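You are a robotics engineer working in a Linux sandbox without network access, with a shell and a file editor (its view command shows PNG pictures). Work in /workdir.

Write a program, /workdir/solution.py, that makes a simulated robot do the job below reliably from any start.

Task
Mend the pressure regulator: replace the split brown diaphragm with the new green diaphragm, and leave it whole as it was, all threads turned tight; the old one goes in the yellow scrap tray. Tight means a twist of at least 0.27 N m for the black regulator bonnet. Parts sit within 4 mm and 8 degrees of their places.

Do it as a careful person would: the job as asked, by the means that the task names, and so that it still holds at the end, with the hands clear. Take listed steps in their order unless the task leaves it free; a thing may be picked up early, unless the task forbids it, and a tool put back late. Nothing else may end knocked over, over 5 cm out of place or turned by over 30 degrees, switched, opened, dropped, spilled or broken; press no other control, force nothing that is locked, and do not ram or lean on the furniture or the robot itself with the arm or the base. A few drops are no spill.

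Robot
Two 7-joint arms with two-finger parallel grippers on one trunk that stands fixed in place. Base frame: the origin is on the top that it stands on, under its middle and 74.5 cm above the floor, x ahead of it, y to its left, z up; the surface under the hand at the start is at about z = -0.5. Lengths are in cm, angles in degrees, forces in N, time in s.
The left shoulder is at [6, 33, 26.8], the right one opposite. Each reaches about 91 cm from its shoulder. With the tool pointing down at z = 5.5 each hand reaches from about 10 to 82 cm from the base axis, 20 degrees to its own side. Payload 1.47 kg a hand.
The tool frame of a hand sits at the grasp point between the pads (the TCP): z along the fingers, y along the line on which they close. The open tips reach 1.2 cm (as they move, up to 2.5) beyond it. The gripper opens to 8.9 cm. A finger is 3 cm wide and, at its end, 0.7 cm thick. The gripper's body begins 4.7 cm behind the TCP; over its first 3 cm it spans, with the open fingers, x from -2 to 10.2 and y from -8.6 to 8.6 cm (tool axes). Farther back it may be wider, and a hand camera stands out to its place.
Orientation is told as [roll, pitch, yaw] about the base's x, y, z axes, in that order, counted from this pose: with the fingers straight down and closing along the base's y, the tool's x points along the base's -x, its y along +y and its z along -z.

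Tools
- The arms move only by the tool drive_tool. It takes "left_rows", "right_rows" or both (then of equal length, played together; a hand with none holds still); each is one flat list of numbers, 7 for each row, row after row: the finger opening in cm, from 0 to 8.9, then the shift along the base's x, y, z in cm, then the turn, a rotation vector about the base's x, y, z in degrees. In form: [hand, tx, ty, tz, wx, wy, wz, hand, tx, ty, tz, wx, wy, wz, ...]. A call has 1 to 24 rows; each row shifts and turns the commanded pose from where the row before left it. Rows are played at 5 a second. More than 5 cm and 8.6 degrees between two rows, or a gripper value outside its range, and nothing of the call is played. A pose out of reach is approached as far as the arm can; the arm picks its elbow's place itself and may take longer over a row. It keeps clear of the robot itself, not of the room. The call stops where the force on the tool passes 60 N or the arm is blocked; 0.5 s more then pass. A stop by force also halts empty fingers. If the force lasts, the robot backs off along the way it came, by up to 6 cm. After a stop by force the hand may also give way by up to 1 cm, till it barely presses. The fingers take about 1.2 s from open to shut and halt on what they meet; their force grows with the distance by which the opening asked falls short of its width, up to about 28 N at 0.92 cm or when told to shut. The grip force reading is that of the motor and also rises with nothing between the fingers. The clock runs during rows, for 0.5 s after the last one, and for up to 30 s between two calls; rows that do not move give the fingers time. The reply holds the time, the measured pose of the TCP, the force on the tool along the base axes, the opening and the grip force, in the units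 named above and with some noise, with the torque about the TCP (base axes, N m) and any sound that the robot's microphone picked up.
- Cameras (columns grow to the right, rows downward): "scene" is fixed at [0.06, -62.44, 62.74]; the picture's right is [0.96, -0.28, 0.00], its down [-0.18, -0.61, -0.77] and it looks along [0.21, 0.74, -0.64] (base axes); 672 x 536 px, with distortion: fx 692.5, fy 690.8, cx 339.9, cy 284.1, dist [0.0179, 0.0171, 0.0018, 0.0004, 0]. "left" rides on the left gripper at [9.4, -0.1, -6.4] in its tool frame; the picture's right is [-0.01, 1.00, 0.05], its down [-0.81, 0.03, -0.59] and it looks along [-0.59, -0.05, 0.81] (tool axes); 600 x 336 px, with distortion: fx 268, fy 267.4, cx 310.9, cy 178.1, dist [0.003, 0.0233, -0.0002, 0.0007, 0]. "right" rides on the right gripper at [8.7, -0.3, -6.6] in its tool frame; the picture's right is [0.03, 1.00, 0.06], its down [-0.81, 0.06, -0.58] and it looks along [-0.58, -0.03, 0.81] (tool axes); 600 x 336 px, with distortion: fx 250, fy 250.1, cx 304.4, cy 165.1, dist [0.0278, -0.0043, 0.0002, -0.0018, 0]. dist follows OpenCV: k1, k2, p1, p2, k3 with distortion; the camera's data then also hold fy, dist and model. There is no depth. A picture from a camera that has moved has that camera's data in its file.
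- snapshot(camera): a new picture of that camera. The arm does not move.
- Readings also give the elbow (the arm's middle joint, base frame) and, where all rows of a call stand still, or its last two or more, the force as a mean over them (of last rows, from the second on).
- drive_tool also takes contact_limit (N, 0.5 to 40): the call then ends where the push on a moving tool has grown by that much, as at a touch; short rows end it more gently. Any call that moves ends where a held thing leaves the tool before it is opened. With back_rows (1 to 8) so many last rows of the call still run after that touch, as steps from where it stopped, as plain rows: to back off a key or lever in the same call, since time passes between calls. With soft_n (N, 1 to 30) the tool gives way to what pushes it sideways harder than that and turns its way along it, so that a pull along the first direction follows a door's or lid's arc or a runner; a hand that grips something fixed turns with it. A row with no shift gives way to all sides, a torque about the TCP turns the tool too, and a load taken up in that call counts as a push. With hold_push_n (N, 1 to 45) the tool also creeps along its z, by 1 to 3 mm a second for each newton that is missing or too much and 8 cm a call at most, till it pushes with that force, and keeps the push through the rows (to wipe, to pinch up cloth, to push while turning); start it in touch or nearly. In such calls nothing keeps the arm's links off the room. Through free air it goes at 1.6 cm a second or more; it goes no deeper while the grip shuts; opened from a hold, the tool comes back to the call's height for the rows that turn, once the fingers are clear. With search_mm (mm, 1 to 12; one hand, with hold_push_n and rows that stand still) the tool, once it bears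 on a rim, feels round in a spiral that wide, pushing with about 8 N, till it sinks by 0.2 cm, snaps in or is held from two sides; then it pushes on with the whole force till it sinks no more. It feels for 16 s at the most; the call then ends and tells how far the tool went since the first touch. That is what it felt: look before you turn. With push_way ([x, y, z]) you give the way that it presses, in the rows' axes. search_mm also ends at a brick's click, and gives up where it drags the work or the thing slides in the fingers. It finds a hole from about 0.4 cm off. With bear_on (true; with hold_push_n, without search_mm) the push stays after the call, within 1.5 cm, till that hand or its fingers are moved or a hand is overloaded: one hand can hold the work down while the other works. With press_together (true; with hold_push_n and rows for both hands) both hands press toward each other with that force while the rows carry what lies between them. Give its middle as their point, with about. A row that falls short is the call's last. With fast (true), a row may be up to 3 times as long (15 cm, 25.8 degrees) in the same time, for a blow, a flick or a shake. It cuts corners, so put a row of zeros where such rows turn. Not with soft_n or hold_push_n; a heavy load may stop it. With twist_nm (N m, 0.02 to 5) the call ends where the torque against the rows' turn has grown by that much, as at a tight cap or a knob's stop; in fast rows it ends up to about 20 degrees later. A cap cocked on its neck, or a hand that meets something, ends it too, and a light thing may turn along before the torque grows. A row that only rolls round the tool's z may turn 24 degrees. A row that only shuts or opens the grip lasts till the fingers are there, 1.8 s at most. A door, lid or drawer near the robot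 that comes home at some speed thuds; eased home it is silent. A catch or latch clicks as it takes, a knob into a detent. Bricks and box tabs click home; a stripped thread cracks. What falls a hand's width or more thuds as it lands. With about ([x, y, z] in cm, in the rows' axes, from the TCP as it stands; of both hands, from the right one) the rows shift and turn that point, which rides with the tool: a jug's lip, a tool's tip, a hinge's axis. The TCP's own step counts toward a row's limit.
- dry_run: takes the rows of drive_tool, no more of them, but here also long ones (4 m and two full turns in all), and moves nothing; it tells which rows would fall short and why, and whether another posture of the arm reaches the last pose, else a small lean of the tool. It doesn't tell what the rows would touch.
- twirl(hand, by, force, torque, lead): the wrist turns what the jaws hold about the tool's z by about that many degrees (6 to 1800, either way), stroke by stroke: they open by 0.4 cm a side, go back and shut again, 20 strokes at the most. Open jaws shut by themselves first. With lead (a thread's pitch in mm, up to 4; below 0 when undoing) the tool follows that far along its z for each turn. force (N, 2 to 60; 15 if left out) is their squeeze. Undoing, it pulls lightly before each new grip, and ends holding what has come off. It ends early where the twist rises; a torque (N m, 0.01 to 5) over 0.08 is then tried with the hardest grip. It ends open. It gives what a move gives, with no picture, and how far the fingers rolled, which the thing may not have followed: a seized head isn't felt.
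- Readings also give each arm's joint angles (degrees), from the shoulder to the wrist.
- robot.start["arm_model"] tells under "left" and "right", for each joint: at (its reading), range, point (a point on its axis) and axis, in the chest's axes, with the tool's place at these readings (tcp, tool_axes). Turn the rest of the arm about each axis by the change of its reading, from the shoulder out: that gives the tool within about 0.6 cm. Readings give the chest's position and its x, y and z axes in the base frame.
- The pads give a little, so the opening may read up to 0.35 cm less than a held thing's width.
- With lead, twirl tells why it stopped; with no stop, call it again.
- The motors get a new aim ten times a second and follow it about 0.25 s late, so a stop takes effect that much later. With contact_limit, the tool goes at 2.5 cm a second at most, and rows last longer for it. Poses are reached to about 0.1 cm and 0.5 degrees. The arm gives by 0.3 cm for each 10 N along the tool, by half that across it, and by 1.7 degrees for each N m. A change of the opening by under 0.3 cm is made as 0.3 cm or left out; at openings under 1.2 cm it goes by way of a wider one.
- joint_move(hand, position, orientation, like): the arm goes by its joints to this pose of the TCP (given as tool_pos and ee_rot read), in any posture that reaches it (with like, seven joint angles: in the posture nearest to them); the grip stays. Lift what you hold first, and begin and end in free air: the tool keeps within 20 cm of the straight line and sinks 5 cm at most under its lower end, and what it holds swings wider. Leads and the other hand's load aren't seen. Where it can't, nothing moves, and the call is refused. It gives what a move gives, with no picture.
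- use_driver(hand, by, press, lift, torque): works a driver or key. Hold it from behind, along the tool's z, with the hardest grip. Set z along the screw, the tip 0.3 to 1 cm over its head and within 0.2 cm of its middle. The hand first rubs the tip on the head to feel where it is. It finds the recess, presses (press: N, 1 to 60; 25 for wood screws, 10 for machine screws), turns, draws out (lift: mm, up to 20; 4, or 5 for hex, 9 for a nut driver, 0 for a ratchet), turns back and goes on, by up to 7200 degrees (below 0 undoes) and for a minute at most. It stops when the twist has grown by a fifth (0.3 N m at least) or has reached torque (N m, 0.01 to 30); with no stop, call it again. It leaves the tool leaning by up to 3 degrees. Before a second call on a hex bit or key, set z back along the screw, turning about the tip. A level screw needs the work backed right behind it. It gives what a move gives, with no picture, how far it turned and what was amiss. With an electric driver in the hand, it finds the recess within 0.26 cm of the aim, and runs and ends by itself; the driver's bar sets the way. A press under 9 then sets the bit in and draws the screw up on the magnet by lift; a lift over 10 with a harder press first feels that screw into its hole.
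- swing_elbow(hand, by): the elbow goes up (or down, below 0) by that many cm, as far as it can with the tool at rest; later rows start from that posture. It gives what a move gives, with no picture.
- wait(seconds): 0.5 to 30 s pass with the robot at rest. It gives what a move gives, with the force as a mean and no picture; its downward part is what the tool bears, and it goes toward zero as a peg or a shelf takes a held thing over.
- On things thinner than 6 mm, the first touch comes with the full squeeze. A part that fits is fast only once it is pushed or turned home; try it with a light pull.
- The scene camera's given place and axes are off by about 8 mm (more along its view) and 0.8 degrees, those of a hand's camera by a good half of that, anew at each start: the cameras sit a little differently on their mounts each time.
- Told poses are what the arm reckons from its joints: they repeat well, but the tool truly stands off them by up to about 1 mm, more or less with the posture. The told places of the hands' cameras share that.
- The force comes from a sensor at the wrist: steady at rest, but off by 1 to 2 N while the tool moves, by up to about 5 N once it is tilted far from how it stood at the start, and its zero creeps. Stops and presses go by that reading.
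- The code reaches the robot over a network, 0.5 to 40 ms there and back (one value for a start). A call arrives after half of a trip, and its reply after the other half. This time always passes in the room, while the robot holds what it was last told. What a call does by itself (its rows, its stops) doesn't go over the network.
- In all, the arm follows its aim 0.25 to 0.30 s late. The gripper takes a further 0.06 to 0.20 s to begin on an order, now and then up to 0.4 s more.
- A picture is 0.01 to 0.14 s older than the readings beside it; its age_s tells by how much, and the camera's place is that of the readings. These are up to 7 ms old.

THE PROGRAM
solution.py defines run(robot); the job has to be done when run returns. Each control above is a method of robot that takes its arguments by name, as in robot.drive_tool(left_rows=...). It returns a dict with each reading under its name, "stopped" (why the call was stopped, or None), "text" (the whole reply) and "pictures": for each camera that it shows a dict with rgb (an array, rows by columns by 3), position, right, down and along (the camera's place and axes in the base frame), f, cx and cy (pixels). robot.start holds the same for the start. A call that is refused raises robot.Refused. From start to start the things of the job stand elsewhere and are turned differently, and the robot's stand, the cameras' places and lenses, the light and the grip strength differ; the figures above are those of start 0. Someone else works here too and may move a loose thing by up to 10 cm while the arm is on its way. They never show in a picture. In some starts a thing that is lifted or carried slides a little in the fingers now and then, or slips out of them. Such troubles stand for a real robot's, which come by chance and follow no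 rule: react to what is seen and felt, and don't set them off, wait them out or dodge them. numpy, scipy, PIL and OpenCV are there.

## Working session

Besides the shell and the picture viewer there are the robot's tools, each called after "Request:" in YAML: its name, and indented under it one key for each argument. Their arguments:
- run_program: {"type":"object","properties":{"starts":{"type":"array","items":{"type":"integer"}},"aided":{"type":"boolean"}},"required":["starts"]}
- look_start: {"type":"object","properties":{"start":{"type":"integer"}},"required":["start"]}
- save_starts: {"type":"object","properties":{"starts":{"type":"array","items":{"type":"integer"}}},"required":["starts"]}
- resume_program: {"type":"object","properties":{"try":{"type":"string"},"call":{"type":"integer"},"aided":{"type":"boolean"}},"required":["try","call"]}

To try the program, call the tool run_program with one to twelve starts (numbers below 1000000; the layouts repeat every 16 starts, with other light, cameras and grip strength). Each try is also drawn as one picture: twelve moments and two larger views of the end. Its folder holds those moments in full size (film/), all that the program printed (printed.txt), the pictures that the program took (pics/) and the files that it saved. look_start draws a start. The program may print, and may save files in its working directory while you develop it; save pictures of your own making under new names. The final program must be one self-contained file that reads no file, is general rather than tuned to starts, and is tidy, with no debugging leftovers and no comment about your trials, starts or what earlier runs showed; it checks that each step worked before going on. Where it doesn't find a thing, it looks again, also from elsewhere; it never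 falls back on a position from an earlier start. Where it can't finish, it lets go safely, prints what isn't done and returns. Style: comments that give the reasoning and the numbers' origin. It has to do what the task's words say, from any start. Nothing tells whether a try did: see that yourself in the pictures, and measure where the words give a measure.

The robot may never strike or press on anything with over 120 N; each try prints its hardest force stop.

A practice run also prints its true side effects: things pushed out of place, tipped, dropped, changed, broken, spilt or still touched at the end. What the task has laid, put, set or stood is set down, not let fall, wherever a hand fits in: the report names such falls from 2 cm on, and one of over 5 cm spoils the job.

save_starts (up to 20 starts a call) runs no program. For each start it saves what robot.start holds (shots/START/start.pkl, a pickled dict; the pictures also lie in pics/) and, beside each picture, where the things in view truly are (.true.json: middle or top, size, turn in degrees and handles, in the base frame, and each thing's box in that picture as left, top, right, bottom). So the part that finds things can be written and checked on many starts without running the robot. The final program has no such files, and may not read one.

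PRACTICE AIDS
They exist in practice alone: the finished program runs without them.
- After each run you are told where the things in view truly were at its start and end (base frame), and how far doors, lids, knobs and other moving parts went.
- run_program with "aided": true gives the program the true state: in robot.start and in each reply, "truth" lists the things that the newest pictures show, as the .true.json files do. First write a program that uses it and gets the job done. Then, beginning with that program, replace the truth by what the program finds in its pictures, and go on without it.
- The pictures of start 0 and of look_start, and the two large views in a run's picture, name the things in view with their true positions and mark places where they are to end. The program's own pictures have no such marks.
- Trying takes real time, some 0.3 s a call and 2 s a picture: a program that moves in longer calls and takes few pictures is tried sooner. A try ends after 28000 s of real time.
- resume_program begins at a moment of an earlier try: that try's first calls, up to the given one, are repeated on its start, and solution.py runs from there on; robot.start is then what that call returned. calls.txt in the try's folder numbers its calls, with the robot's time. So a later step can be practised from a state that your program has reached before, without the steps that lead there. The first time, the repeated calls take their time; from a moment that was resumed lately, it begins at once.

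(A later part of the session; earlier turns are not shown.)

```bash
cd /workdir && cat c3_job.py
```

```text
# ---------------------------------------------------------------------- bench

NOMINAL_TABLE = -0.5  # give or take 1 cm, until it has been touched
HIGH = 37.0  # the leaflets, the tallest things here, stand under 30 cm high
# The map of the table: cells of half a centimetre, as far as the arms reach.
CELL = 0.5
GRID = np.stack(np.meshgrid(np.arange(-10, 80, CELL), np.arange(-75, 75, CELL), [0.0],
                            indexing="ij"), -1)[:, :, 0]
TRAY_RIM, TRAY_FLOOR = 2.2, 0.4
Tray = namedtuple("Tray", "middle yaw half_sides")


def turned(points, yaw):
    return Rotation.from_euler("z", yaw, degrees=True).apply(points)


def rectangle(half_x, half_y, z):
    """Points on a level rectangle's sides, with their tangents."""
    corners = np.array([(1, 1, 1), (-1, 1, 1), (-1, -1, 1), (1, -1, 1)]) * [half_x, half_y, z]
    sides = np.roll(corners, -1, 0) - corners
    points = corners[:, None] + sides[:, None] * np.linspace(0, 1, 25)[:, None]
    return points.reshape(-1, 3), unit(sides).repeat(25, 0)


def opened(mask, radius):
    """What is left of a map's regions where a disc of this radius fits in."""
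    disc = cv2.getStructuringElement(cv2.MORPH_ELLIPSE, (2 * int(radius / CELL) + 1,) * 2)
    return cv2.morphologyEx(np.uint8(mask), cv2.MORPH_OPEN, disc)


def from_above(views, masks, z):
    """For each cell at this height, the share of the views showing it whose mask is set there."""
    cells = GRID + z * UP
    votes = sum(view.sample(np.float32(mask), cells) for view, mask in zip(views, masks))
    return votes / np.maximum(sum(view.shows(cells) for view in views), 1)


def find_mat(views, table):
    """The cells of bare blue mat. What stands on it hides some of it from each view, but
    only its own footprint from all of them."""
    masks = [(a + b < -0.2) & (a > -0.6) & (b < 0.05) for a, b in (view.hues for view in views)]
    labels, count = ndimage.label(opened(from_above(views, masks, table) > 0.35, 1))
    if not count:
        raise Snag("the mat was not found")
    return labels == 1 + np.bincount(labels.ravel())[1:].argmax()


def find_tray(views, table):
    """The yellow patch of about 11 by 8 cm, or None. Tape, hose and spring are too thin,
    and a stricter yellow parts it from a yellowish table top."""
    for strictness in (0.55, 0.7, 0.85):
        masks = [view.mask("yellow") & (view.hues[1] > strictness) for view in views]
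        yellow = from_above(views, masks, table + TRAY_RIM * 0.7) > 0.45
        labels, count = ndimage.label(opened(ndimage.binary_fill_holes(opened(yellow, 0.5)), 2))
        for label in range(1, count + 1):
            cells = GRID[labels == label]
            middle, sides, yaw = cv2.minAreaRect(np.float32(cells[:, :2]))
            if 9 < max(sides) < 14 and 6.5 < min(sides) < 11 and yellow[labels == label].mean() > 0.7:
                return Tray(at_height(middle, table + TRAY_FLOOR), yaw, np.array(sides) / 2)
    return None


def find_cap(views, mat):
    """Where the regulator's red cap is, or None. The leaflet shows pictures of it at a
    like height, but only the real one has the black bonnet under it and mat all round."""
    def likelihood(lead):
        votes, point = lead
        bonnet = point + np.vstack([circle(1.6, -3, 1), circle(2.2, -5.5, 1)])
        seeing = [view for view in views if view.shows(bonnet).all()]
        dark = [view.sample(np.float32(view.dark), bonnet).mean() for view in seeing]
        round_it = mat[abs(apart(GRID, point) - 9.5) < 1]
        return min(votes, 3) * np.mean(dark or [0]) * round_it.sum() / max(len(round_it), 1)

    leads = [lead for lead in Part("cap", CAP, 1).leads(views, range(11, 15), 2) if lead[0] > 1.5]
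    best = max(leads, key=likelihood, default=None)
    return best[1] if best and likelihood(best) > 0.5 else None


def comfort(point, side):
    """How far a point on the table lies inside the region where this arm works freely:
    not folded up, not stretched, not at the other arm's foot, not behind the trunk."""
    base, other = BASES[side], BASES[side] * [1, -1, 1]
    past_trunk = apart(np.linspace(base, point, 30), np.zeros(2)).min()
    return min(apart(point, base) - 12, 70 - apart(point, base),
               apart(point, other) - 16, past_trunk - 5)


class Bench:
    """What stands where, and how much room that leaves for the hand."""

    def __init__(self, origin, scale, yaw, mat, tray):
        self.origin, self.table, self.scale = origin, origin[2], scale  # origin: the axis' foot
        self.mat, self.tray = mat, tray
        self.parts = [Part(name, form, scale) for name, form in FORMS.items()]
        regulator = np.vstack([
            block((-4.3, 4.3), (-7.1, 7.1), (0.5, 0.5)),  # plate
            block((-2.7, 2.7), (-2.7, 2.7), (0.5, 4.6)),  # body
            block((-0.9, 0.9), (-6.6, 5.5), (1.8, 3.5)),  # hose fittings
            block((-4.6, -2.7), (-1.8, 1.8), (1.0, 4.3)),  # gauge, on the robot's side
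            circle(2.1, 5.2, 0.4), circle(2.1, 5.6, 0.4)])  # threaded neck
        robot = [circle(7 if z < 11 else 3, z, 1) for z in range(40)]
        robot += [base + circle(9 if z < 2 else 7, z, 1)
                  for base in BASES.values() for z in range(40)]
        self.fixed = np.vstack([origin + scale * turned(regulator, yaw), *robot])
        corners = cv2.boxPoints(cv2.minAreaRect(np.float32(GRID[mat][:, :2])))
        a, b = sorted(corners, key=lambda corner: corner[0])[2:]  # the mat ends at the wall
        wall = [at_height(a + k * (b - a), z) for k in np.arange(-1, 2, 0.03) for z in range(0, 70, 2)]
        self.fixed = np.vstack([self.fixed, wall, self.leaflet(corners)])

    def leaflet(self, mat_corners):
        """Points on the leaflet's stand, the one large thing on the mat behind the regulator.
        Its front edge is seen without parallax; from there it rises at 60 degrees to 28 cm."""
        known = cKDTree(np.vstack([self.fixed, self.tray_points(filled=True)])[:, :2])
        covered = ~self.mat & (GRID[..., 0] > self.origin[0])
        cells = GRID[covered][:, :2]
        covered[covered] = (Delaunay(mat_corners).find_simplex(cells) >= 0) & (known.query(cells)[0] > 1)
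        large = opened(covered, 4) > 0
        if not large.any():
            return np.zeros((0, 3))
        cells = GRID[covered & (ndimage.distance_transform_edt(~large) * CELL < 1.7)]  # with corners

        def front(yaw, depth):
            x, y, _ = turned(cells, -yaw).T
            return np.percentile(x, 1), y[x < np.percentile(x, 1) + depth]

        yaw = max(np.arange(-25, 25, 0.5), key=lambda yaw: len(front(yaw, 1)[1]))
        x, along = front(yaw, 2)
        left, right = along.max(), along.min()
        wedge = block((0, 20), (right, left), (0, 28), CELL)
        under = 1 + 1.75 * wedge[:, 0] - wedge[:, 2]
        skin = (under > 0) & ((under < 1) | (wedge[:, 2] == 28) | np.isin(wedge[:, 1], (left, right)))
        return turned(wedge[skin] + [x - CELL, 0, self.table], yaw)

    def tray_points(self, filled=False):
        x, y = self.tray.half_sides
        walls = [rectangle(x, y, z)[0] for z in np.linspace(0, TRAY_RIM - TRAY_FLOOR, 4)]
        points = block((-x, x), (-y, y), (0, 0)) if filled else np.vstack(walls)
        return self.tray.middle + turned(points, self.tray.yaw)

    def points(self, but):
        others = [part.surface(part.pose) for part in self.parts if part is not but]
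        return np.vstack([self.fixed, self.tray_points(), *others])

    def gauge(self, but=None):
        """A function that tells the least room round the hand over some stances."""
        tree = cKDTree(self.points(but))

        def room(stances, opening):
            centres, radii = map(np.concatenate, zip(*(s.spheres(opening) for s in stances)))
            return (tree.query(centres, eps=0.02, distance_upper_bound=12)[0] - radii).min()
        return room

    def home(self, part):
        return Pose(self.origin + part.seat * UP, UP)

    def on_regulator(self, part):
        middle = part.middle()
        return apart(middle, self.origin) < 4 * self.scale and middle[2] > self.table + 4.3 * self.scale

    def at_home(self, part):
        """The task allows 4 mm and 8 degrees; the rest is left for the measurement."""
        off = np.linalg.norm(part.middle() - part.middle(self.home(part)))
        return off < 0.3 and tilt(part.pose.axis) < 7

    def in_tray(self, part):
        offset = turned(part.middle() - self.tray.middle, -self.tray.yaw)
        return (abs(offset[:2]) < self.tray.half_sides - 1.5).all() and offset[2] < 1.6

    def ceiling(self, but=None):
        """The height above which things pass over the regulator and all the parts."""
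        tops = [part.pose.foot[2] + part.height for part in self.parts if part is not but]
        return max(tops + [self.table + 8.2 * self.scale]) + 1.8

    def free_spots(self, part, side):
        """Places on the mat to stand a part. The best come first: with room for the fingers,
        the camera's swing clear of all tall things, in easy reach and near the regulator."""
        border = ndimage.distance_transform_edt(self.mat)[::4, ::4] * CELL
        spots = GRID[::4, ::4][border > part.radius + 1.5] + self.table * UP
        taken = np.vstack([self.points(part), self.tray_points(filled=True)])
        room = cKDTree(taken[:, :2]).query(spots[:, :2])[0] - part.radius
        tall = cKDTree(taken[taken[:, 2] > self.table + 16, :2]).query(spots[:, :2])[0]
        ease = np.array([comfort(spot, side) for spot in spots])
        merit = (np.minimum(room, 3.5 + 0.4 * part.height) + 0.6 * np.minimum(tall, 18)
                 + 0.5 * np.minimum(ease, 14) - 0.3 * apart(spots, self.origin))
        return [spots[k] for k in np.argsort(-merit) if room[k] > 2 and ease[k] > 6]


# ------------------------------------------------------------------------ job

# How a part is to be taken: the hand's stance, the part's width there, the opening to
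# come down with, and the part's pose in the hand's own axes once it is held.
Grasp = namedtuple("Grasp", "stance width opening held")
EASY_TWIST = 60  # the camera beside the arm and on the robot's side, away from the leaflet
STROKE = 240  # of screwing: between the twists 60 and 300
TIGHT = 0.27
ALLOWED_SNAGS = 24


def standing_pitch(held):
    """The hand's pitch that brings a part held like this nearest to upright."""
    return np.clip(-heading((held.axis[2], held.axis[0])), LOWEST_PITCH, HIGHEST_PITCH)


class Job:
    def __init__(self, robot):
        self.robot = robot
        self.arms = [Arm(robot, "left"), Arm(robot, "right")]
        self.arm = self.bench = None
        self.held = None  # (part, grasp)
        self.tight = False
        self.failed = []  # stances in which taking or setting down did not work

    # ---- getting to know the bench

    def sweep(self, arm, places):
        """Pictures from high up. A pitch of 30 turns the camera straight down; the wrist
        leans out to the side for that, since the wall may be only 55 cm ahead."""
        views = []
        for x, y in places:
            arm.move(Stance(np.array([x, -arm.sign * y, HIGH]), -90 * arm.sign, 30), 4)
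            views.append(arm.look())
        return views

    def survey(self):
        """Find the cap, the new diaphragm, the tray and the mat, to a centimetre or so."""
        for arm in self.arms:
            arm.move(arm.stance.at_height(max(HIGH, arm.stance.position[2])))
        for arm in self.arms:
            arm.swing_to(arm.stance_at((34, arm.base[1], HIGH + 3), 35))
        views = []
        for places in ([(27, 17), (39, 2), (39, 25), (37, 48)], [(27, 4), (39, 14), (39, 37), (30, 56)]):
            for arm in self.arms:
                views += self.sweep(arm, places)
            mat = find_mat(views, NOMINAL_TABLE)
            cap, tray = find_cap(views, mat), find_tray(views, NOMINAL_TABLE)
            discs = [point for votes, point in Part("", DIAPHRAGM, 1).leads(views, [NOMINAL_TABLE], 2)
                     if votes > 1.5 and any(view.sample(np.float32(view.hues[0] > -0.1), point[None])
                                            for view in views)]
            if cap is not None and tray and discs:
                return views, mat, cap, tray, discs[0]
        raise Snag("the regulator, the tray and the new diaphragm were not all found")

    def choose_arm(self, points):
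        """The arm that reaches all these points best does the work; the other stands back."""
        idle, self.arm = sorted(self.arms, key=lambda arm: min(
            6, *(comfort(point, arm.side) for point in points)))
        idle.swing_to(idle.stance_at(idle.base + 30 * direction(-125 * idle.sign) + 60 * UP, 90))

    def calibrate(self, point):
        """Look at the cap from all round. Only the camera's true mounting makes all the
        views agree, so they give both that and the top of the cap, to about 0.3 mm."""
        arm, cap = self.arm, Part("cap", CAP, 1.05)
        top = point + (cap.height - cap.patch_height) * UP
        arm.move(arm.stance_at(at_height(top, HIGH), EASY_TWIST))
        arm.swing_to(arm.stance)
        views, pixels = [], []
        for shift, twist, pitch in (
                ((0, 0, 13), 60, 0), ((0, 5, 9), 60, 0), ((3, 0, 6), 60, 25), ((0, 0, 6), 60, -20),
                ((0, 0, 4), 60, 0), ((0, 0, 4), 180, 0), ((0, 0, 4), 300, 0), ((0, -5, 9), 240, 0)):
            stance = arm.stance_at(top, twist, pitch)
            arm.move(stance.shifted(turned(shift, stance.yaw)))
            view = arm.look()
            pose = cap.slide(Pose(top - cap.height * UP, UP), [view], 3, "soft edges")
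            match, pose = cap.refine(cap.slide(pose, [view], 0.3), [view])
            if match < 0.55:  # so plain a shape matches by 0.65 and more
                continue
            views.append(view)
            pixels.append(view.pixels(pose.foot + cap.height * UP))

            def misfit(x):  # in standard errors: 0.4 px; mounting 4 mm, 0.5 degrees; survey 1.5 cm
                seen = [v.correct(x[:6]).pixels(x[6:]) for v in views]
                return np.r_[np.ravel(np.subtract(seen, pixels)) / 0.4, x[:3] / 0.4, x[3:6] / 0.5,
                             (x[6:] - point - UP) / 1.5]

            fit = least_squares(misfit, np.r_[arm.camera_error, top])
            arm.camera_error, top = fit.x[:6], fit.x[6:]
        if len(views) < 6 or abs(fit.fun[:-9]).max() > 6:
            raise Snag("the views of the red cap do not agree")
        return [view.correct(arm.camera_error) for view in views], top

    def feel_table(self):
        """The table's height, by a touch of the shut fingers on the bare mat."""
        arm, bench = self.arm, self.bench
        stances = [arm.stance_at(spot + (fingertip(0) + 2) * UP, twist)
                   for spot in bench.free_spots(bench.parts[-1], arm.side)[:20]
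                   for twist in TWISTS[2::4]]
        room = bench.gauge()
        stance = next((s for s in stances if room([s.shifted(-3 * UP)], 0) > 1 and self.route(s, 0)), None)
< truncated lines 291-460 >
...h, fitted = part.refine(part.around(part.middle(fitted), axis), views)
        if match < GOOD_MATCH or not self.possible(part, fitted):
            return False
        part.pose = fitted
        return True

    def possible(self, part, pose):
        """Not in the table, not in the air and not where another part is."""
        bench, middle = self.bench, part.middle(pose)
        lowest = part.surface(pose)[:, 2].min() - bench.table
        others = [np.linalg.norm(other.middle() - middle) for other in bench.parts
                  if other is not part and not bench.on_regulator(other)]
        return -0.6 < lowest < (12 if apart(middle, bench.origin) < 7 else 2.5) and min(others + [9]) > 1

    def search(self, part):
        """Look for a part that is not where it was: from all round that place, then from all
        round the regulator, then over the whole table."""
        arm, bench = self.arm, self.bench

        def round_about(point):
            for twist in (45, 135, 225, 315):
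                yield arm.stance_at(at_height(point, bench.table + 20), twist, pitch=10)

        wide = (Stance(np.array([x, bench.origin[1] + y, HIGH]), -90 * arm.sign, 30)
                for x, y in ((25, 20), (39, 20), (39, 0), (25, 0), (25, -25), (39, -25)))
        for stances in (round_about(part.middle()), round_about(bench.origin), wide):
            views = [self.look_from(s, WIDE_OPEN) for s in stances if self.route(s, WIDE_OPEN)]
            fits = []
            for _, point in part.leads(views, bench.table + np.arange(0.5, 13), 1)[:25]:
                seeing = sorted((view for view in views if view.shows(point, 10)),
                                key=lambda view: -view.sample(np.float32(cv2.blur(
                                    np.float32(view.mask(part.colour)), (25, 25))), point[None])[0])
                if len(seeing) > 1 and len(fits) < 8 and (
                        point[2] < bench.table + part.height + 1.5 or apart(point, bench.origin) < 7):
                    fits.append(part.fit_any_way_up(point, seeing[:2]))
            fits = [fit for fit in fits if fit[0] > 0.15 and self.possible(part, fit[1])]
            for _, pose in sorted(fits, key=lambda fit: -fit[0])[:3]:
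                if self.inspect(part, pose):
                    return
        raise Snag(f"the {part.name} was not found")

    def find(self, part):
        if not self.inspect(part, part.pose):
            self.search(part)
        if part is self.bench.parts[0] and not self.bench.on_regulator(part):
            self.find_tray()

    def find_tray(self):
        """Look at the tray anew, since it is loose: from over it, then from higher up."""
        arm, bench = self.arm, self.bench
        for height, twist in product((22, HIGH), (EASY_TWIST, 180, 300)):
            stance = arm.stance_at(bench.tray.middle + height * UP, twist, pitch=15)
            if self.route(stance, arm.opening):
                tray = find_tray([self.look_from(stance, arm.opening)], bench.table)
                if tray:
                    bench.tray = tray
                    return
        raise Snag("the tray was not found")

    # ---- handling parts

    def take(self, part):
        """Grip a part where it was just seen."""
        arm = self.arm
        grasp = self.best_grasp(part)
        self.failed.append(grasp.stance)  # until it has worked
        self.go_over(grasp.stance, grasp.opening)
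        for rise in (part.height * 0.6 + 1.2, 0):  # the tips just above it, then round it
            arm.move(grasp.stance.shifted(rise * UP), 0.5, contact_limit=5)
            view = arm.look()
            match, pose = part.refine(part.slide(part.pose, [view], 0.4), [view], np.eye(3)[:2])
            if match < 0.6 * GOOD_MATCH or apart(pose.foot, part.pose.foot) > 0.3:
                raise Snag(f"the {part.name} has moved")
        arm.settle(grasp.stance)
        arm.set_opening(0)
        if abs(arm.gap - grasp.width) > 0.45:  # the pads give by up to 0.35
            arm.set_opening(grasp.opening)
            raise Snag(f"the fingers missed the {part.name}")
        self.held = part, grasp
        self.failed.pop()

    def carried_pose(self):
        stance, held = self.arm.stance, self.held[1].held
        return Pose(stance.position + stance.rotation.apply(held.foot), stance.rotation.apply(held.axis))

    def standing(self, place, twist):
        """The stance in which the held part stands on this place, as upright as can be."""
        part, grasp = self.held
        stance = self.arm.stance_at(place, twist, standing_pitch(grasp.held))
        lowest = stance.rotation.apply(part.surface(grasp.held))[:, 2].min()
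        corner = -fingertip(grasp.width) * cos(stance.pitch) - 1.5 * sin(abs(stance.pitch))
        return stance.shifted(-at_height(stance.rotation.apply(grasp.held.foot), min(lowest, corner)))

    def check_hold(self):
        """Make sure that the part is still held, and see how far it has slid down."""
        part, grasp = self.held
        if self.arm.gap < grasp.width - 0.45:
            raise Snag(f"the {part.name} slipped")
        view, (foot, axis) = self.arm.look(), self.carried_pose()
        slid = max(np.arange(-0.1, 2.5, 0.04),
                   key=lambda slid: part.match(Pose(foot - slid * UP, axis), view) - 0.03 * slid)
        if slid > 0.15:
            foot = grasp.held.foot - self.arm.stance.rotation.inv().apply(slid * UP)
            self.held = part, grasp._replace(held=Pose(foot, grasp.held.axis))

    def release(self):
        """Open the fingers and note where that leaves the part."""
        part, grasp = self.held
        part.pose = self.carried_pose()
        self.held = None
        self.arm.set_opening(grasp.width + 1.4)

    def set_down(self, places):
        """Stand the held part on the first of these places that the hand has room at."""
        arm, (part, grasp) = self.arm, self.held
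        room = self.bench.gauge(part)
        options = []
        for (rank, place), twist in product(enumerate(places), TWISTS[::2]):
            stance = self.standing(place, twist)
            spare = room([stance], grasp.width + 1.6)
            cost = rank / 50 + abs(twist - EASY_TWIST) / 400 + self.bad_luck(stance)
            options.append((cost - min(spare, 1.5) - 20 * min(spare, 0), rank, twist))
        for _, rank, twist in sorted(options)[:60]:
            if self.route(self.standing(places[rank], twist), grasp.width):
                break
        else:
            raise Snag(f"there is no room to set the {part.name} down")
        stance = self.carry_over(places[rank], twist)
        self.failed.append(stance)  # until it has worked
        arm.move(stance.shifted(1.5 * UP), 0.5, contact_limit=5)
        if not arm.touch(stance.shifted(-1.5 * UP)) or arm.gap < grasp.width - 0.45:
            raise Snag(f"the {part.name} did not come down as expected")
        self.failed.pop()
        self.release()

    def carry_over(self, place, twist):
        """Carry the held part to over a place; returns the stance that will stand it there."""
        self.go_over(self.standing(place, twist), 0)
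        self.check_hold()
        return self.standing(place, twist)

    def park(self):
        self.set_down(self.bench.free_spots(self.held[0], self.arm.side)[:60])

    def lower_home(self, play):
        """Lower the held part onto the stack till it is within `play` of its seat. The fits
        are closer than a millimetre, so where it lands high the hand feels round for the way
        in, first along the pads, the one way in which the fingers do not centre a part."""
        arm, (part, grasp) = self.arm, self.held
        home = self.bench.home(part).foot
        seated = self.carry_over(home, EASY_TWIST)
        tops = [other.pose.foot[2] + other.height for other in self.bench.parts
                if other is not part and self.bench.on_regulator(other)]
        arm.move(seated.shifted((max(tops + [home[2]]) - home[2] + 0.9) * UP), 0.5, contact_limit=5)
        offsets = [(0, 0)] + list(product((0.08, 0.16), (0, 180, 90, 270, 45, 225, 135, 315)))
        for radius, angle in offsets + [(0.26, 0), (0.26, 180)]:
            aim = seated.shifted(radius * direction(seated.yaw + angle))
            arm.settle(aim.at_height(arm.stance.position[2]))
            arm.touch(aim.shifted(-0.6 * UP))
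            if arm.gap < grasp.width - 0.45:
                raise Snag(f"the {part.name} slipped")
            if arm.stance.position[2] < seated.position[2] + play:
                return
            arm.move(arm.stance.shifted(0.3 * UP))
        raise Snag(f"the {part.name} does not go in")

    # ---- the bonnet's thread

    def regrip_bonnet(self, way):
        """Take a fresh grip, with a whole stroke ahead: way is 1 to undo, -1 to do up.
        Returns the twist that the sensor shows while the fingers are open."""
        arm, (bonnet, grasp) = self.arm, self.held
        arm.set_opening(grasp.width + 1)
        start = 180 + way * arm.sign * STROKE / 2
        turn = arm.sign * (arm.twist(arm.stance) - start)
        if abs(turn) > 5:
            arm.roll(turn)
        arm.settle(arm.stance_at(at_height(self.bench.origin, arm.stance.position[2]), start))
        zero = arm.torque[2]
        arm.set_opening(0)
        if abs(arm.gap - grasp.width) > 0.45:
            raise Snag(f"the fingers missed the {bonnet.name}")
        return zero

    def unscrew(self):
        """Undo the gripped bonnet. Its thread has under three turns of 1.5 mm. A lift of 2 mm
        before each stroke keeps a light pull on it, so that it rises clear at the thread's
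        end; 2 mm more would pull with over 6 N if the thread still held."""
        arm = self.arm
        self.tight = False
        for _ in range(10):
            self.regrip_bonnet(1)
            arm.nudge(up=0.2)
            arm.roll(STROKE, twist_nm=1.2)
            arm.nudge(up=0.2)
            if arm.force[2] > -2.6:
                return
            arm.nudge(up=-0.3)
        self.release()
        raise Snag("the bonnet does not come off")

    def screw_on(self):
        """Run the bonnet down its thread under a light push, then tighten it in small steps.
        The twist rises slowly over the last 15 degrees and jumps when the bonnet is home,
        so the hand stops at that jump, at half as much again as is asked."""
        arm = self.arm
        for _ in range(12):
            arm.nudge(up=-0.2)
            end = 180 + arm.sign * STROKE / 2
            turn = arm.sign * (arm.twist(arm.stance) - end)
            snug = turn < -5 and arm.roll(turn, 16, twist_nm=0.15)
            if not snug:
                arm.nudge(up=0.1)
            zero = self.regrip_bonnet(-1)
            if snug:
                break
        for _ in range(60):
            arm.nudge(turn=-1)
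            twist = arm.torque[2] - zero
            if twist > 1.6 * TIGHT:
                break
        self.tight = twist > 1.15 * TIGHT

    # ---- the steps

    def take_off(self, part):
        self.take(part)
        if part is self.bench.parts[-1] and tilt(part.pose.axis) < 10:
            self.unscrew()
        self.park()

    def scrap(self, part):
        self.take(part)
        self.find_tray()
        self.set_down([self.bench.tray.middle])

    def put_on(self, part):
        self.take(part)
        if tilt(self.held[1].held.axis) > 1 or tilt(part.pose.axis) > 1:
            self.park()  # only a straight grip on a standing part is exact enough
            return
        if part is self.bench.parts[-1]:
            self.lower_home(1.3)  # it lands on its thread up to 1.15 cm above its seat
            self.screw_on()
        else:
            self.lower_home(0.17)
        self.release()

    def undone(self):
        """The parts that are not yet where they are to end, in the order of work."""
        bench = self.bench
        old, *rest = bench.parts
        return [old] * (not bench.in_tray(old)) + [
            part for part in rest if not bench.at_home(part) or part is rest[-1] and not self.tight]

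    def next_step(self):
        """The first part that is not in its place is next, once all that belongs above it
        is off the regulator."""
        parts = self.bench.parts
        for part in self.undone()[:1]:
            for other in parts[:parts.index(part):-1]:
                if self.bench.on_regulator(other):
                    return self.take_off, other
            if part is parts[0]:
                return self.scrap, part
            return self.take_off if self.bench.on_regulator(part) else self.put_on, part
        return None, parts[0]

    def free_hand(self):
        """After a snag, set down whatever the fingers still hold, and rise."""
        arm = self.arm
        if self.held and arm.gap > 0.3:
            self.held = self.held[0], self.held[1]._replace(width=float(arm.gap))
            self.park()
        elif self.held:
            part = self.held[0]
            self.release()
            part.pose = Pose(at_height(part.pose.foot, self.bench.table), UP)
        arm.move(self.over(arm.stance, arm.opening), 1.5)

    def mend(self):
        """Work step by step. Every part is looked at right before it is handled and right
        after it has been put in its place, and only what is seen counts as done."""
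        bench, snags = self.bench, 0
        to_check, seen = [], None
        for _ in range(150):
            step, part = self.next_step()
            try:
                self.free_hand()
                if to_check or part is not seen:
                    seen = (to_check + [part])[0]
                    self.find(seen)
                    to_check = to_check[1:]
                elif step:
                    seen, to_check = None, [part]
                    step(part)
                    if step == self.take_off:
                        to_check = []
                else:
                    return
            except Snag as snag:
                print(f"Trying again: {snag}")
                snags, seen = snags + 1, None
                if snags > ALLOWED_SNAGS:
                    raise
                to_check += [p for p in bench.parts if bench.at_home(p) and p not in to_check][-1:]
        raise Snag("the work makes no headway")

    def withdraw(self):
        self.free_hand()
        self.go_over(self.arm.stance_at(self.bench.origin + 28 * UP, EASY_TWIST), WIDE_OPEN)


def run(robot):
    job = Job(robot)
    try:
        job.set_up()
        job.mend()
        print("The regulator is mended and the old diaphragm is in the tray.")
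    except (Snag, robot.Refused) as trouble:
        left = [part.name for part in job.undone()] if job.bench else list(FORMS)
        print(f"Stopped: {trouble}. Not in place or not tight: {', '.join(left)}.")
    try:
        if job.bench:
            job.withdraw()
    except (Snag, robot.Refused) as trouble:
        print(f"The hand could not be drawn back: {trouble}.")
```

```bash
cd /workdir && sed -n 283,465p c3_job.py
```

```text
    def feel_table(self):
        """The table's height, by a touch of the shut fingers on the bare mat."""
        arm, bench = self.arm, self.bench
        stances = [arm.stance_at(spot + (fingertip(0) + 2) * UP, twist)
                   for spot in bench.free_spots(bench.parts[-1], arm.side)[:20]
                   for twist in TWISTS[2::4]]
        room = bench.gauge()
        stance = next((s for s in stances if room([s.shifted(-3 * UP)], 0) > 1 and self.route(s, 0)), None)
        if not stance:
            raise Snag("there is no free place on the mat")
        self.go_over(stance, 0)
        arm.move(stance, 0.5, contact_limit=5)
        if not arm.touch(stance.shifted(-4 * UP)):
            raise Snag("the table was not felt")
        return arm.stance.position[2] - fingertip(0)

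    def set_up(self):
        views, mat, cap, tray, disc = self.survey()
        self.choose_arm([cap, tray.middle, disc])
        close_views, top = self.calibrate(cap)

        def bench_at(table):
            origin = at_height(top, table)
            scale = (top[2] - table) / (CAP.seat + CAP.tiers[0][0])
            points, tangents = rectangle(4.3 * scale, 7.1 * scale, 0.5)  # the regulator's plate
            yaw = max(range(-90, 90, 2), key=lambda yaw: sum(
                view.slide(origin + turned(points, yaw), turned(tangents, yaw), 6)[1]
                for view in close_views))
            bench = Bench(origin, scale, yaw, mat, tray)
            for part in bench.parts:
                part.pose = bench.home(part)
            bench.parts[1].pose = Pose(at_height(disc, table), UP)
            return bench

        self.bench = bench_at(NOMINAL_TABLE)
        self.bench = bench_at(self.feel_table())

    # ---- getting about

    def over(self, stance, opening):
        """This stance, raised till the hand and what it holds pass over all the parts."""
        part, hang = None, fingertip(opening) + 0.5 * (abs(stance.pitch) > 5)
        if self.held:
            part, grasp = self.held
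            surface = part.surface(grasp.held)
            for pitch in np.linspace(0, stance.pitch, 4):
                hang = max(hang, -stance._replace(pitch=pitch).rotation.apply(surface)[:, 2].min())
        return stance.at_height(max(self.bench.ceiling(part) + hang, stance.position[2]))

    def route(self, goal, opening):
        """Stances that lead up, across and over the goal, or None if the way is not free or
        the goal is out of reach. The hand turns while upright, and where there is room for
        the camera to swing: at either end of the way or else over the regulator."""
        arm, room = self.arm, self.bench.gauge(self.held and self.held[0])
        start, end = self.over(arm.stance, arm.opening), self.over(goal, opening)
        for extra, pivot in product((0, 6, 14), (start.position, end.position, self.bench.origin)):
            level = max(start.position[2], end.position[2]) + extra
            first, last, pivot = start.at_height(level), end.at_height(level), at_height(pivot, level)
            route = [first, first._replace(pitch=0), arm.stance_at(pivot, arm.twist(start)),
                     arm.stance_at(pivot, arm.twist(goal)), last._replace(pitch=0), last, end]
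            way = [stance for a, b in zip(route, route[1:]) for stance in arm.way(a, b, 3, 20)]
            if room(way, opening) > min(0, room([start], opening) - 0.1):
                return route if arm.reaches(route + [goal]) else None
        return None

    def go_over(self, goal, opening):
        arm = self.arm
        route = self.route(goal, opening)
        if not route:
            raise Snag("there is no free way")
        if route[0].position[2] > arm.stance.position[2] + 0.2:
            arm.move(route[0], 1.5)
        arm.raise_elbow()
        arm.opening = opening
        for stance in route[1:]:
            if len(arm.way(arm.stance, stance, 0.2, 1)) > 2:
                arm.move(stance)
        if not self.held and abs(arm.gap - opening) > 0.3:
            arm.set_opening(opening)

    # ---- finding parts

    def bad_luck(self, stance):
        """A penalty for earlier failures at this place, more so with the hand turned alike."""
        return sum(1 + 1.5 * ((other.rotation * stance.rotation.inv()).magnitude() < 0.15)
                   for other in self.failed if apart(other.position, stance.position) < 4)

    def grasps(self, part):
        """(merit, grasp) for the ways to take a part as it lies, room aside.

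        The fingers always close level and across the part's axis. A part that has fallen
        over is taken with the hand pitched one way, to be stood up by pitching it the other."""
        arm, (foot, axis) = self.arm, part.pose
        fallen = tilt(axis) > 50
        width, lowest, highest = part.grips[-1 if fallen else 0]
        if tilt(axis) < 5:
            options = [(part.pose, arm.stance_at(foot, twist).yaw, pitch)
                       for twist in TWISTS for pitch in (0, -15, 15, -30, 30)]
        elif not fallen:
            options = [(part.pose, heading(axis) + turn, max(sign * tilt(axis) * share, LOWEST_PITCH))
                       for turn, sign in ((0, 1), (180, -1)) for share in (1, 0.5, 0)]
        else:
            ends = [part.pose] + [Pose(foot + part.height * axis, -axis)] * bool(part.bore)
            options = [(pose, heading(pose.axis) + turn, pitch) for pose in ends for turn, pitch in (
                (180, max(HIGHEST_PITCH - tilt(pose.axis), LOWEST_PITCH)),
                *product((180, 0), (-25, -12, 0, 15, 30, 45)))]
        for pose, yaw, pitch in options:
            stance = Stance(np.zeros(3), yaw, pitch)
            into_hand = stance.rotation.inv()
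            point = pose.foot + pose.axis * (lowest + highest) / 2
            # A pitched finger's square end has a low corner, 1.5 cm from its middle. The
            # point is taken nearer to that corner where the corner would meet the ground.
            floor = part.surface(pose)[:, 2].min() + (0.1 if fallen else min(lowest, 0.4))
            for aside in (0, 0.25, 0.5, 0.75, 1):
                depth = (point[2] - floor - (1.5 - aside) * sin(abs(pitch))) / cos(pitch)
                if depth > 0.29:
                    break
            depth = min(depth, 1.0 if fallen else (highest - lowest) / 2)
            inside = np.array([aside * np.sign(pitch), 0, depth - fingertip(width)])
            stance = stance.shifted(point - stance.rotation.apply(inside))
            if depth > 0.1 and TWISTS[0] - 5 < arm.twist(stance) < TWISTS[-1] + 5:
                held = Pose(into_hand.apply(pose.foot - stance.position), into_hand.apply(pose.axis))
                stood = stance._replace(pitch=standing_pitch(held)).rotation.apply(held.axis)
                merit = (-tilt(held.axis) / 10 if not fallen else -min(tilt(stood), 40) / 15)
                merit -= abs(arm.twist(stance) - EASY_TWIST) / 400 + self.bad_luck(stance)
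                yield merit, Grasp(stance, width, width + 1.6, held)
                yield merit - 1, Grasp(stance, width, width + 0.7, held)

    def best_grasp(self, part):
        room = self.bench.gauge(part)
        rated = [(merit, room([grasp.stance, grasp.stance.shifted(3 * UP)], grasp.opening), grasp)
                 for merit, grasp in self.grasps(part)]
        rated.sort(key=lambda entry: -entry[0] - min(entry[1], 1.5) - 20 * min(entry[1], 0))
        for _, spare, grasp in rated:
            if spare > -0.3 and self.route(grasp.stance, grasp.opening):
                return grasp
        raise Snag(f"the hand cannot get at the {part.name}")

    def look_at(self, part, point, opening=5.5):
        """Two clear pictures of a point from over it, or from as near to that as there is
        room, and about a quarter turn apart. From there the camera sees past the fingers."""
        arm, room = self.arm, self.bench.gauge()
        others = cKDTree(self.bench.points(but=part))

        def clear(stance):
            sight = np.linspace(point, stance.position + stance.rotation.apply(EYE), 50)[5:]
            return room([stance], opening) > 0.7 and others.query(sight)[0].min() > 0.4

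        aside = [5 * direction(heading(self.bench.origin - point) + k * 60) for k in (0, 1, -1, 2, -2, 3)]
        for shift in [0, 4 * UP] + [shift + z * UP for z in (4, 10) for shift in aside]:
            place = self.over(Stance(point, 0), opening).position + shift
            free = [twist for twist in TWISTS if clear(arm.stance_at(place, twist))]
            pairs = [(a, b) for (i, a), (j, b) in product(enumerate(free), repeat=2)
                     if 60 <= abs(a - b) <= 180 and a - b == (i - j) * TWISTS.step]
            pairs.sort(key=lambda pair: abs(pair[0] - arm.twist(arm.stance))
                       + 2 * abs(pair[1] - EASY_TWIST) + 4 * abs(abs(pair[0] - pair[1]) - 105))
            for pair in pairs[:20:10]:
                stances = [arm.stance_at(place, twist) for twist in pair]
                if all(self.route(stance, opening) for stance in stances):
                    return [self.look_from(stance, opening) for stance in stances]
        return []

    def look_from(self, stance, opening):
        self.go_over(stance, opening)
        return self.arm.look()

    def inspect(self, part, pose):
        """Measure the part at close range, if it is in or near this pose."""
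        views = self.look_at(part, part.middle(pose))
        if not views:
            return False
        match, fitted = part.refine(part.slide(pose, views, 1.5), views, tilting=True)
        if match < GOOD_MATCH + 0.05:
            match, fitted = part.fit_any_way_up(pose.foot + pose.axis * part.patch_height, views)
        for rest in part.rests:  # if it lies flat, its place is the surer for knowing that
            if abs(tilt(fitted.axis) - rest) < (9 if rest % 180 else 5):
                axis = direction(heading(fitted.axis), rest)
                match, fitted = part.refine(part.around(part.middle(fitted), axis), views)
        if match < GOOD_MATCH or not self.possible(part, fitted):
            return False
        part.pose = fitted
        return True
```

```bash
cd /workdir && cat debug.py chaos.py ev.py lg.sh ed.py cv.py; ls runs
```

```text
# ======== development wrapper
import pickle, traceback, time as _time, functools, builtins
np.set_printoptions(precision=2,suppress=True,linewidth=200)
_SHOTS=[];_T={};_ST=dict(t=0,calls=0,depth=0,job=None,stack=[],dry=0)
_KEYS={'bonnet':'bonnet','cap':'adjusting cap','spring seat':'spring seat','bearing':'bearing','spring':'range spring','slip ring':'slip ring','old diaphragm':'brown','new diaphragm':'green dia','tray':'tray','leaflet':'leaflet'}
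def _log(*a):
    with open('log.txt','a') as f: f.write('%6.1f #%d '%(_ST['t'],_ST['calls'])+' '*len(_ST['stack'])+' '.join(map(_fmt,a))+'\n')
def _fmt(x):
    if isinstance(x,Part): return '<%s>'%x.name
    if isinstance(x,Pose): return 'Pose(%s t%.0f h%.0f)'%(x.foot,tilt(x.axis),heading(x.axis))
    if isinstance(x,Stance): return 'St(%s y%.0f p%.0f)'%x
    if isinstance(x,View): return 'V%d'%getattr(x,'n',-1)
    if isinstance(x,(float,np.floating)): return '%.2f'%x
    if isinstance(x,(tuple,list)): return '('+' '.join(map(_fmt,x[:6]))+')'
    if isinstance(x,np.ndarray) and x.size>9: return 'arr'
    return str(x).replace('\n','')[:160]
def print(*a): builtins.print(*[str(x)[:110] for x in a]);_log('PRINT',*a)
class _Proxy:
    def __init__(s,r): s._r=r;s.start=r.start;s.Refused=r.Refused
    def __getattr__(s,n):
        def f(**kw):
            _ST['calls']+=1
            try: rep=(n=='drive_tool' and _inject(s._r,kw)) or getattr(s._r,n)(**kw)
            except s._r.Refused as e: _log('REFUSED',n,e);raise
            _ST['t']=rep.get('time',_ST['t'])
            for t in rep.get('truth') or []:
                for k,m in _KEYS.items():
                    if m in t['name'] and 'centre' in t: _T[k]=t
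            if n=='dry_run':
                _ST['dry']+=1
                if 'short' in rep['text']: _log('dry',rep['text'][20:])
            for ln in rep['text'].split('\n'):
                if ln.startswith('heard') or (ln.startswith('stopped') and 'as was asked' not in ln and 'amount asked' not in ln): _log('>',ln)
            if n=='snapshot':
                _SHOTS.append(dict(tag='/'.join(_ST['stack']),cam=kw['camera'],pic=rep['pictures'][kw['camera']],T=dict(_T),t=_ST['t']))
            return rep
        return f
def _inject(robot,kw): pass
def _wrap(cls,name,enter=False,after=None):
    g=getattr(cls,name)
    @functools.wraps(g)
    def f(self,*a,**k):
        if enter:_log(name,*a)
        _ST['stack'].append(name+''.join(':'+x.name for x in a if isinstance(x,Part)))
        try: r=g(self,*a,**k)
        finally: _ST['stack'].pop()
        if after:
            m=after(self,r,*a)
            if m is not None:_log(name,'=>',*m)
        return r
    setattr(cls,name,f)
def _truth(p):
    t=_T.get(p.name);return ('true',np.array(t['centre']),t['foot_top_z'][0],t['tilt']) if t else ()
def _after_look(arm,v):
    v.n=len(_SHOTS)-1;_SHOTS[-1].update(err=arm.camera_error.copy(),white=arm.white,stance=tuple(arm.stance),gap=float(arm.gap))
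_wrap(Arm,'look',after=_after_look)
_wrap(Arm,'touch',after=lambda a,r,g:(r,a.stance,'goal',g.position,'F',a.force,'gap',a.gap,'J',a.joints.round()))
_wrap(Arm,'swing_to',after=lambda a,r,g:(a.side,a.stance,a.joints.round()))
_wrap(Arm,'nudge',after=lambda a,r:(a.stance,a.force,a.torque[2]))
_wrap(Part,'refine',after=lambda p,r,pose,views,*a:None if 'fit_any_way_up' in _ST['stack'] else (p,r,views,*_truth(p)))
_wrap(Part,'fit_any_way_up',after=lambda p,r,pt,views:(p,pt,r,views))
for _n in ('take_off','scrap','put_on','search','park','unscrew','screw_on','withdraw'): _wrap(Job,_n,True)
_wrap(Job,'survey',after=lambda j,r:r[2:])
_wrap(Job,'calibrate',after=lambda j,r,p:(j.arm.side,len(r[0]),r[1],j.arm.camera_error))
_wrap(Job,'set_up',after=lambda j,r:(_ST.update(job=j),j.bench.origin,'scale %.3f'%j.bench.scale))
_wrap(Job,'inspect',after=lambda j,r,p,pose:(p,r,p.pose,'moved',p.pose.foot-pose.foot,'HOME' if j.bench.on_regulator(p) else 'off',p.pose.foot-j.bench.home(p).foot if j.bench.on_regulator(p) else p.pose.foot[2]-j.bench.table))
_wrap(Job,'best_grasp',after=lambda j,r,p:(r,))
_wrap(Job,'take',after=lambda j,r,p:(p,'gap',j.arm.gap,'w',j.held[1].width,'F',j.arm.force,j.arm.joints.round()))
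_wrap(Job,'check_hold',after=lambda j,r:(j.held[0],j.held[1].held,j.carried_pose(),*_truth(j.held[0])))
_wrap(Job,'lower_home',after=lambda j,r,*a:(j.held[0],'miss',j.carried_pose().foot-j.bench.home(j.held[0]).foot))
_wrap(Job,'find_tray',after=lambda j,r:j.bench.tray)
_run=run
def run(robot):
    t0=_time.process_time()
    try: _run(_Proxy(robot))
    except Exception: builtins.print(traceback.format_exc()[-500:]);_log('EXC');open('log.txt','a').write(traceback.format_exc())
    finally:
        pickle.dump(_SHOTS,open('shots.pkl','wb'));_log('END cpu',_time.process_time()-t0,'pics',len(_SHOTS),'dry',_ST['dry'])


# ======== fault injection
_CH=dict(left=None,done=set(),rng=None)
_P=0.6
def _after_take(j,r,p):
    if _CH['rng'] is None:_CH['rng']=np.random.default_rng(int(j.bench.origin[0]*1e6))
    _CH['left']=int(_CH['rng'].integers(3,14)) if p.name not in _CH['done'] and _CH['rng'].random()<_P else None
_wrap(Job,'take',after=_after_take)
_wrap(Job,'go_over')
def _inject(robot,kw):
    j=_ST['job']
    if not j or not j.held or _CH['left'] is None or 'go_over' not in _ST['stack']: return
    key=j.arm.side+'_rows';rows=np.reshape(kw[key],(-1,7))
    if _CH['left']>=len(rows): _CH['left']-=len(rows);return
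    k=_CH['left'];_CH['left']=None;_CH['done'].add(j.held[0].name)
    rows=rows[:k+3].copy();rows[k:,0]=j.arm.gap+1.0
    _log('INJECT',j.held[0],j.carried_pose())
    robot.drive_tool(**{key:rows.ravel().tolist()+[float(j.arm.gap+1),0,0,0,0,0,0]*2})
    _ST['calls']+=1
    rep=robot.drive_tool(**{key:[0,0,0,0,0,0,0]});rep['stopped']='drop '+j.held[0].name
    return rep
def print(*a):
    _log('PRINT',*a)
    if 'Trying' not in a[0]: builtins.print(a[0][:150])
import sys,glob,re
n=int(sys.argv[2]) if len(sys.argv)>2 else 14
for r in sorted(glob.glob('runs/'+sys.argv[1]),key=lambda r:int(r.split('start')[1])):
    print('==',r[5:]);out=[]
    for l in open(r+'/log.txt'):
        m=re.match(r' *([\d.]+) #(\d+) +(.*)',l)
        if not m: continue
        t=m.group(3)
        if t.startswith(('INJECT','PRINT','EXC','search')):
            t=t.replace('PRINT Trying again: ','! ').replace('the force on the tool changed by as much as was asked','CONTACT');t=re.sub(r'stopped in row \d+ \(\w+ hand\): ','',t).split(';')[0][:62]
            if out and t in [o[1] for o in out[-2:]]: continue
            out.append((m.group(2),t))
    print(' | '.join('#%s %s'%o for o in out[:n]))
# run from to
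awk -v a=$2 -v b=$3 '{n=substr($2,2)+0} n>=a&&n<=b' runs/$1/log.txt | sed -e 's/^ *[0-9.]* //' -e 's/  */ /g' -e 's/; the commanded.*//' | cut -c1-${4:-170}
def ed(f,*pairs):
    s=open(f).read()
    for a,b in zip(pairs[::2],pairs[1::2]):
        assert s.count(a)==1,(s.count(a),a)
        s=s.replace(a,b)
    open(f,'w').write(s)
def between(f,start,end,new):
    s=open(f).read();assert s.count(start)==1,(s.count(start),start)
    i=s.index(start);j=s.index(end,i+len(start))
    open(f,'w').write(s[:i]+new+s[j:])
# crops round a thing: args run:key:n,n,n ...
from dv import *
ims=[]
for a in sys.argv[2:]:
    r,k,ns=a.split(':');S=load(r)
    for n in ns.split(','):
        x=S[int(n)];t=x['T'][k];v=view(x);c=np.array(t['centre']);rad=4*v.pixels_per_cm(c)
        ims.append(img(v,130/rad,'%s %s t%s'%(r[9:],n,t['tilt']),crop=(c,rad),gain=1.4))
sheet(ims,int(sys.argv[1]))
002_start1
004_start0
005_start0
006_start0
007_start0
008_start0
009_start0
010_start0
011_start0
011_start1
011_start2
011_start3
012_start1
013_start1
013_start10
013_start11
013_start12
013_start13
013_start14
013_start4
013_start5
013_start6
013_start7
013_start8
013_start9
014_start0
016_start0
016_start8
017_start8
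018_start1
018_start11
018_start12
018_start13
018_start15
018_start2
018_start3
018_start4
018_start5
018_start6
018_start7
018_start8
019_start0
019_start1
019_start10
019_start11
019_start13
019_start14
019_start15
019_start2
019_start4
019_start6
019_start7
019_start9
020_start15
021_start15
```

```bash
cd /workdir && python ev.py '018*' 14; python ev.py '019*' 22; grep -l "left the tool\|leaves\|left the" runs/*/log.txt
```

```text
== 018_start1
#7 PRINT Stopped: the arm was blocked (hand on something outside)
== 018_start2
#596 PRINT The regulator is mended and the old diaphragm is in the 
== 018_start3
#551 PRINT The regulator is mended and the old diaphragm is in the 
== 018_start4
#558 PRINT The regulator is mended and the old diaphragm is in the 
== 018_start5
#384 ! the spring has moved | #394 search <spring> | #674 PRINT The regulator is mended and the old diaphragm is in the 
== 018_start6
#358 ! the spring has moved | #368 search <spring> | #616 PRINT The regulator is mended and the old diaphragm is in the 
== 018_start7
#595 PRINT The regulator is mended and the old diaphragm is in the 
== 018_start8
#497 ! the held thing left the tool | #642 PRINT The regulator is mended and the old diaphragm is in the 
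== 018_start11
#580 PRINT The regulator is mended and the old diaphragm is in the 
== 018_start12
#585 PRINT The regulator is mended and the old diaphragm is in the 
== 018_start13
#689 PRINT The regulator is mended and the old diaphragm is in the 
== 018_start15
#584 PRINT The regulator is mended and the old diaphragm is in the 
== 019_start0
#191 INJECT <spring> Pose([29.19  6.22  9.52] t0 h150) | #192 ! drop spring | #228 INJECT <slip ring> Pose([29.17  6.16  9.62] t0 h179) | #229 ! drop slip ring | #240 search <slip ring> | #302 INJECT <old diaphragm> Pose([29.25  6.21  4.81] t0 h-1) | #303 ! drop old diaphragm | #305 search <old diaphragm> | #435 ! the old diaphragm was not found | #2962 PRINT Stopped: the old diaphragm was not found. Not in place o
== 019_start1
#140 INJECT <bonnet> Pose([20.78 14.39  5.19] t0 h13) | #141 ! drop bonnet | #143 search <bonnet> | #191 search <spring seat> | #273 ! the spring seat was not found | #2358 PRINT Stopped: the spring seat was not found. Not in place or 
== 019_start2
#128 INJECT <bonnet> Pose([26.26 11.01 14.49] t0 h5) | #129 ! drop bonnet | #141 search <bonnet> | #272 INJECT <slip ring> Pose([26.26 11.06 13.36] t0 h-175) | #273 ! drop slip ring | #317 INJECT <old diaphragm> Pose([26.29 10.94 18.69] t0 h-175) | #318 ! drop old diaphragm | #320 search <old diaphragm> | #455 ! the old diaphragm was not found | #3162 PRINT Stopped: the old diaphragm was not found. Not in place o
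== 019_start4
#465 INJECT <spring> Pose([ 28.09 -20.97  -0.14] t0 h149) | #466 ! drop spring | #655 INJECT <bonnet> Pose([ 23.97 -15.01  -0.04] t0 h0) | #656 ! drop bonnet | #808 PRINT The regulator is mended and the old diaphragm is in the 
== 019_start6
#119 INJECT <bonnet> Pose([ 37.04 -14.46  13.05] t0 h-29) | #120 ! drop bonnet | #190 INJECT <spring> Pose([ 37.15 -14.48   4.87] t0 h0) | #191 ! drop spring | #193 search <spring> | #297 ! the held thing left the tool | #342 INJECT <old diaphragm> Pose([ 37.03 -14.55   4.67] t5 h114) | #343 ! drop old diaphragm | #345 search <old diaphragm> | #408 ! the fingers missed the old diaphragm | #428 ! the hand cannot get at the old diaphragm | #458 ! CONTACT | #1038 PRINT Stopped: CONTACT
== 019_start7
#117 INJECT <bonnet> Pose([27.79 15.94 13.89] t0 h-174) | #118 ! drop bonnet | #129 search <bonnet> | #181 search <spring seat> | #263 ! the spring seat was not found | #2487 PRINT Stopped: the spring seat was not found. Not in place or 
== 019_start9
#126 ! the held thing left the tool | #133 ! the bonnet did not come down as expected | #153 search <bonnet> | #234 ! the bonnet was not found | #2225 PRINT Stopped: the bonnet was not found. Not in place or not t
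== 019_start10
#136 INJECT <bonnet> Pose([30.74 14.12 13.5 ] t0 h2) | #137 ! drop bonnet | #150 search <bonnet> | #247 INJECT <spring> Pose([30.6  14.05 12.52] t0 h-178) | #248 ! drop spring | #259 search <spring> | #325 INJECT <slip ring> Pose([30.68 14.05 12.52] t0 h0) | #326 ! drop slip ring | #338 search <slip ring> | #466 INJECT <new diaphragm> Pose([ 21.95 -10.44  -0.15] t0 h25) | #467 ! drop new diaphragm | #688 INJECT <spring seat> Pose([20.08 11.04  0.04] t0 h-168) | #689 ! drop spring seat | #775 ! the arm was blocked (arm near the robot's body) | #964 PRINT The regulator is mended and the old diaphragm is in the 
== 019_start11
#317 INJECT <new diaphragm> Pose([ 39.09 -25.79  -0.36] t0 h0) | #318 ! drop new diaphragm | #471 INJECT <spring seat> Pose([ 23.94 -14.91  -0.43] t0 h-15) | #472 ! drop spring seat | #483 search <spring seat> | #613 ! the spring seat has moved | #1026 ! the hand cannot get at the spring seat | #1063 search <spring seat> | #1158 ! the spring seat has moved | #1507 ! the spring seat was not found | #1533 search <spring seat> | #1583 ! CONTACT | #1859 ! the spring seat has moved | #1893 search <spring seat> | #2189 ! the spring seat was not found | #2261 ! the spring seat has moved | #2275 search <spring seat> | #2559 ! the spring seat was not found | #2632 ! the spring seat has moved | #2645 search <spring seat> | #2755 ! CONTACT | #3104 ! the spring seat has moved
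== 019_start13
#175 INJECT <spring seat> Pose([22.21 15.4  11.48] t0 h-168) | #176 ! drop spring seat | #187 search <spring seat> | #318 ! the spring seat has moved | #426 INJECT <spring> Pose([22.22 15.46  6.15] t0 h0) | #427 ! drop spring | #429 search <spring> | #574 INJECT <old diaphragm> Pose([22.25 15.35 18.72] t0 h11) | #575 ! drop old diaphragm | #586 search <old diaphragm> | #642 ! CONTACT | #799 ! the hand cannot get at the old diaphragm | #1211 PRINT Stopped: the hand cannot get at the old diaphragm. Not i
== 019_start14
#127 INJECT <bonnet> Pose([22.31  9.96 13.8 ] t0 h-141) | #128 ! drop bonnet | #139 search <bonnet> | #185 search <spring seat> | #286 ! the spring seat was not found | #3089 PRINT Stopped: the spring seat was not found. Not in place or 
== 019_start15
#133 INJECT <bonnet> Pose([31.32  0.2  13.94] t0 h173) | #134 ! drop bonnet | #146 search <bonnet> | #278 INJECT <spring seat> Pose([31.27  0.25 12.78] t0 h0) | #279 ! drop spring seat | #349 INJECT <slip ring> Pose([31.28  0.14 12.87] t0 h0) | #350 ! drop slip ring | #393 INJECT <old diaphragm> Pose([31.33  0.42 18.75] t0 h-100) | #394 ! drop old diaphragm | #396 search <old diaphragm> | #455 ! the fingers missed the old diaphragm | #484 ! the old diaphragm has moved | #931 ! CONTACT | #1165 PRINT Stopped: CONTACT
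runs/013_start10/log.txt
runs/013_start6/log.txt
runs/016_start8/log.txt
runs/018_start8/log.txt
runs/019_start6/log.txt
runs/019_start9/log.txt
```

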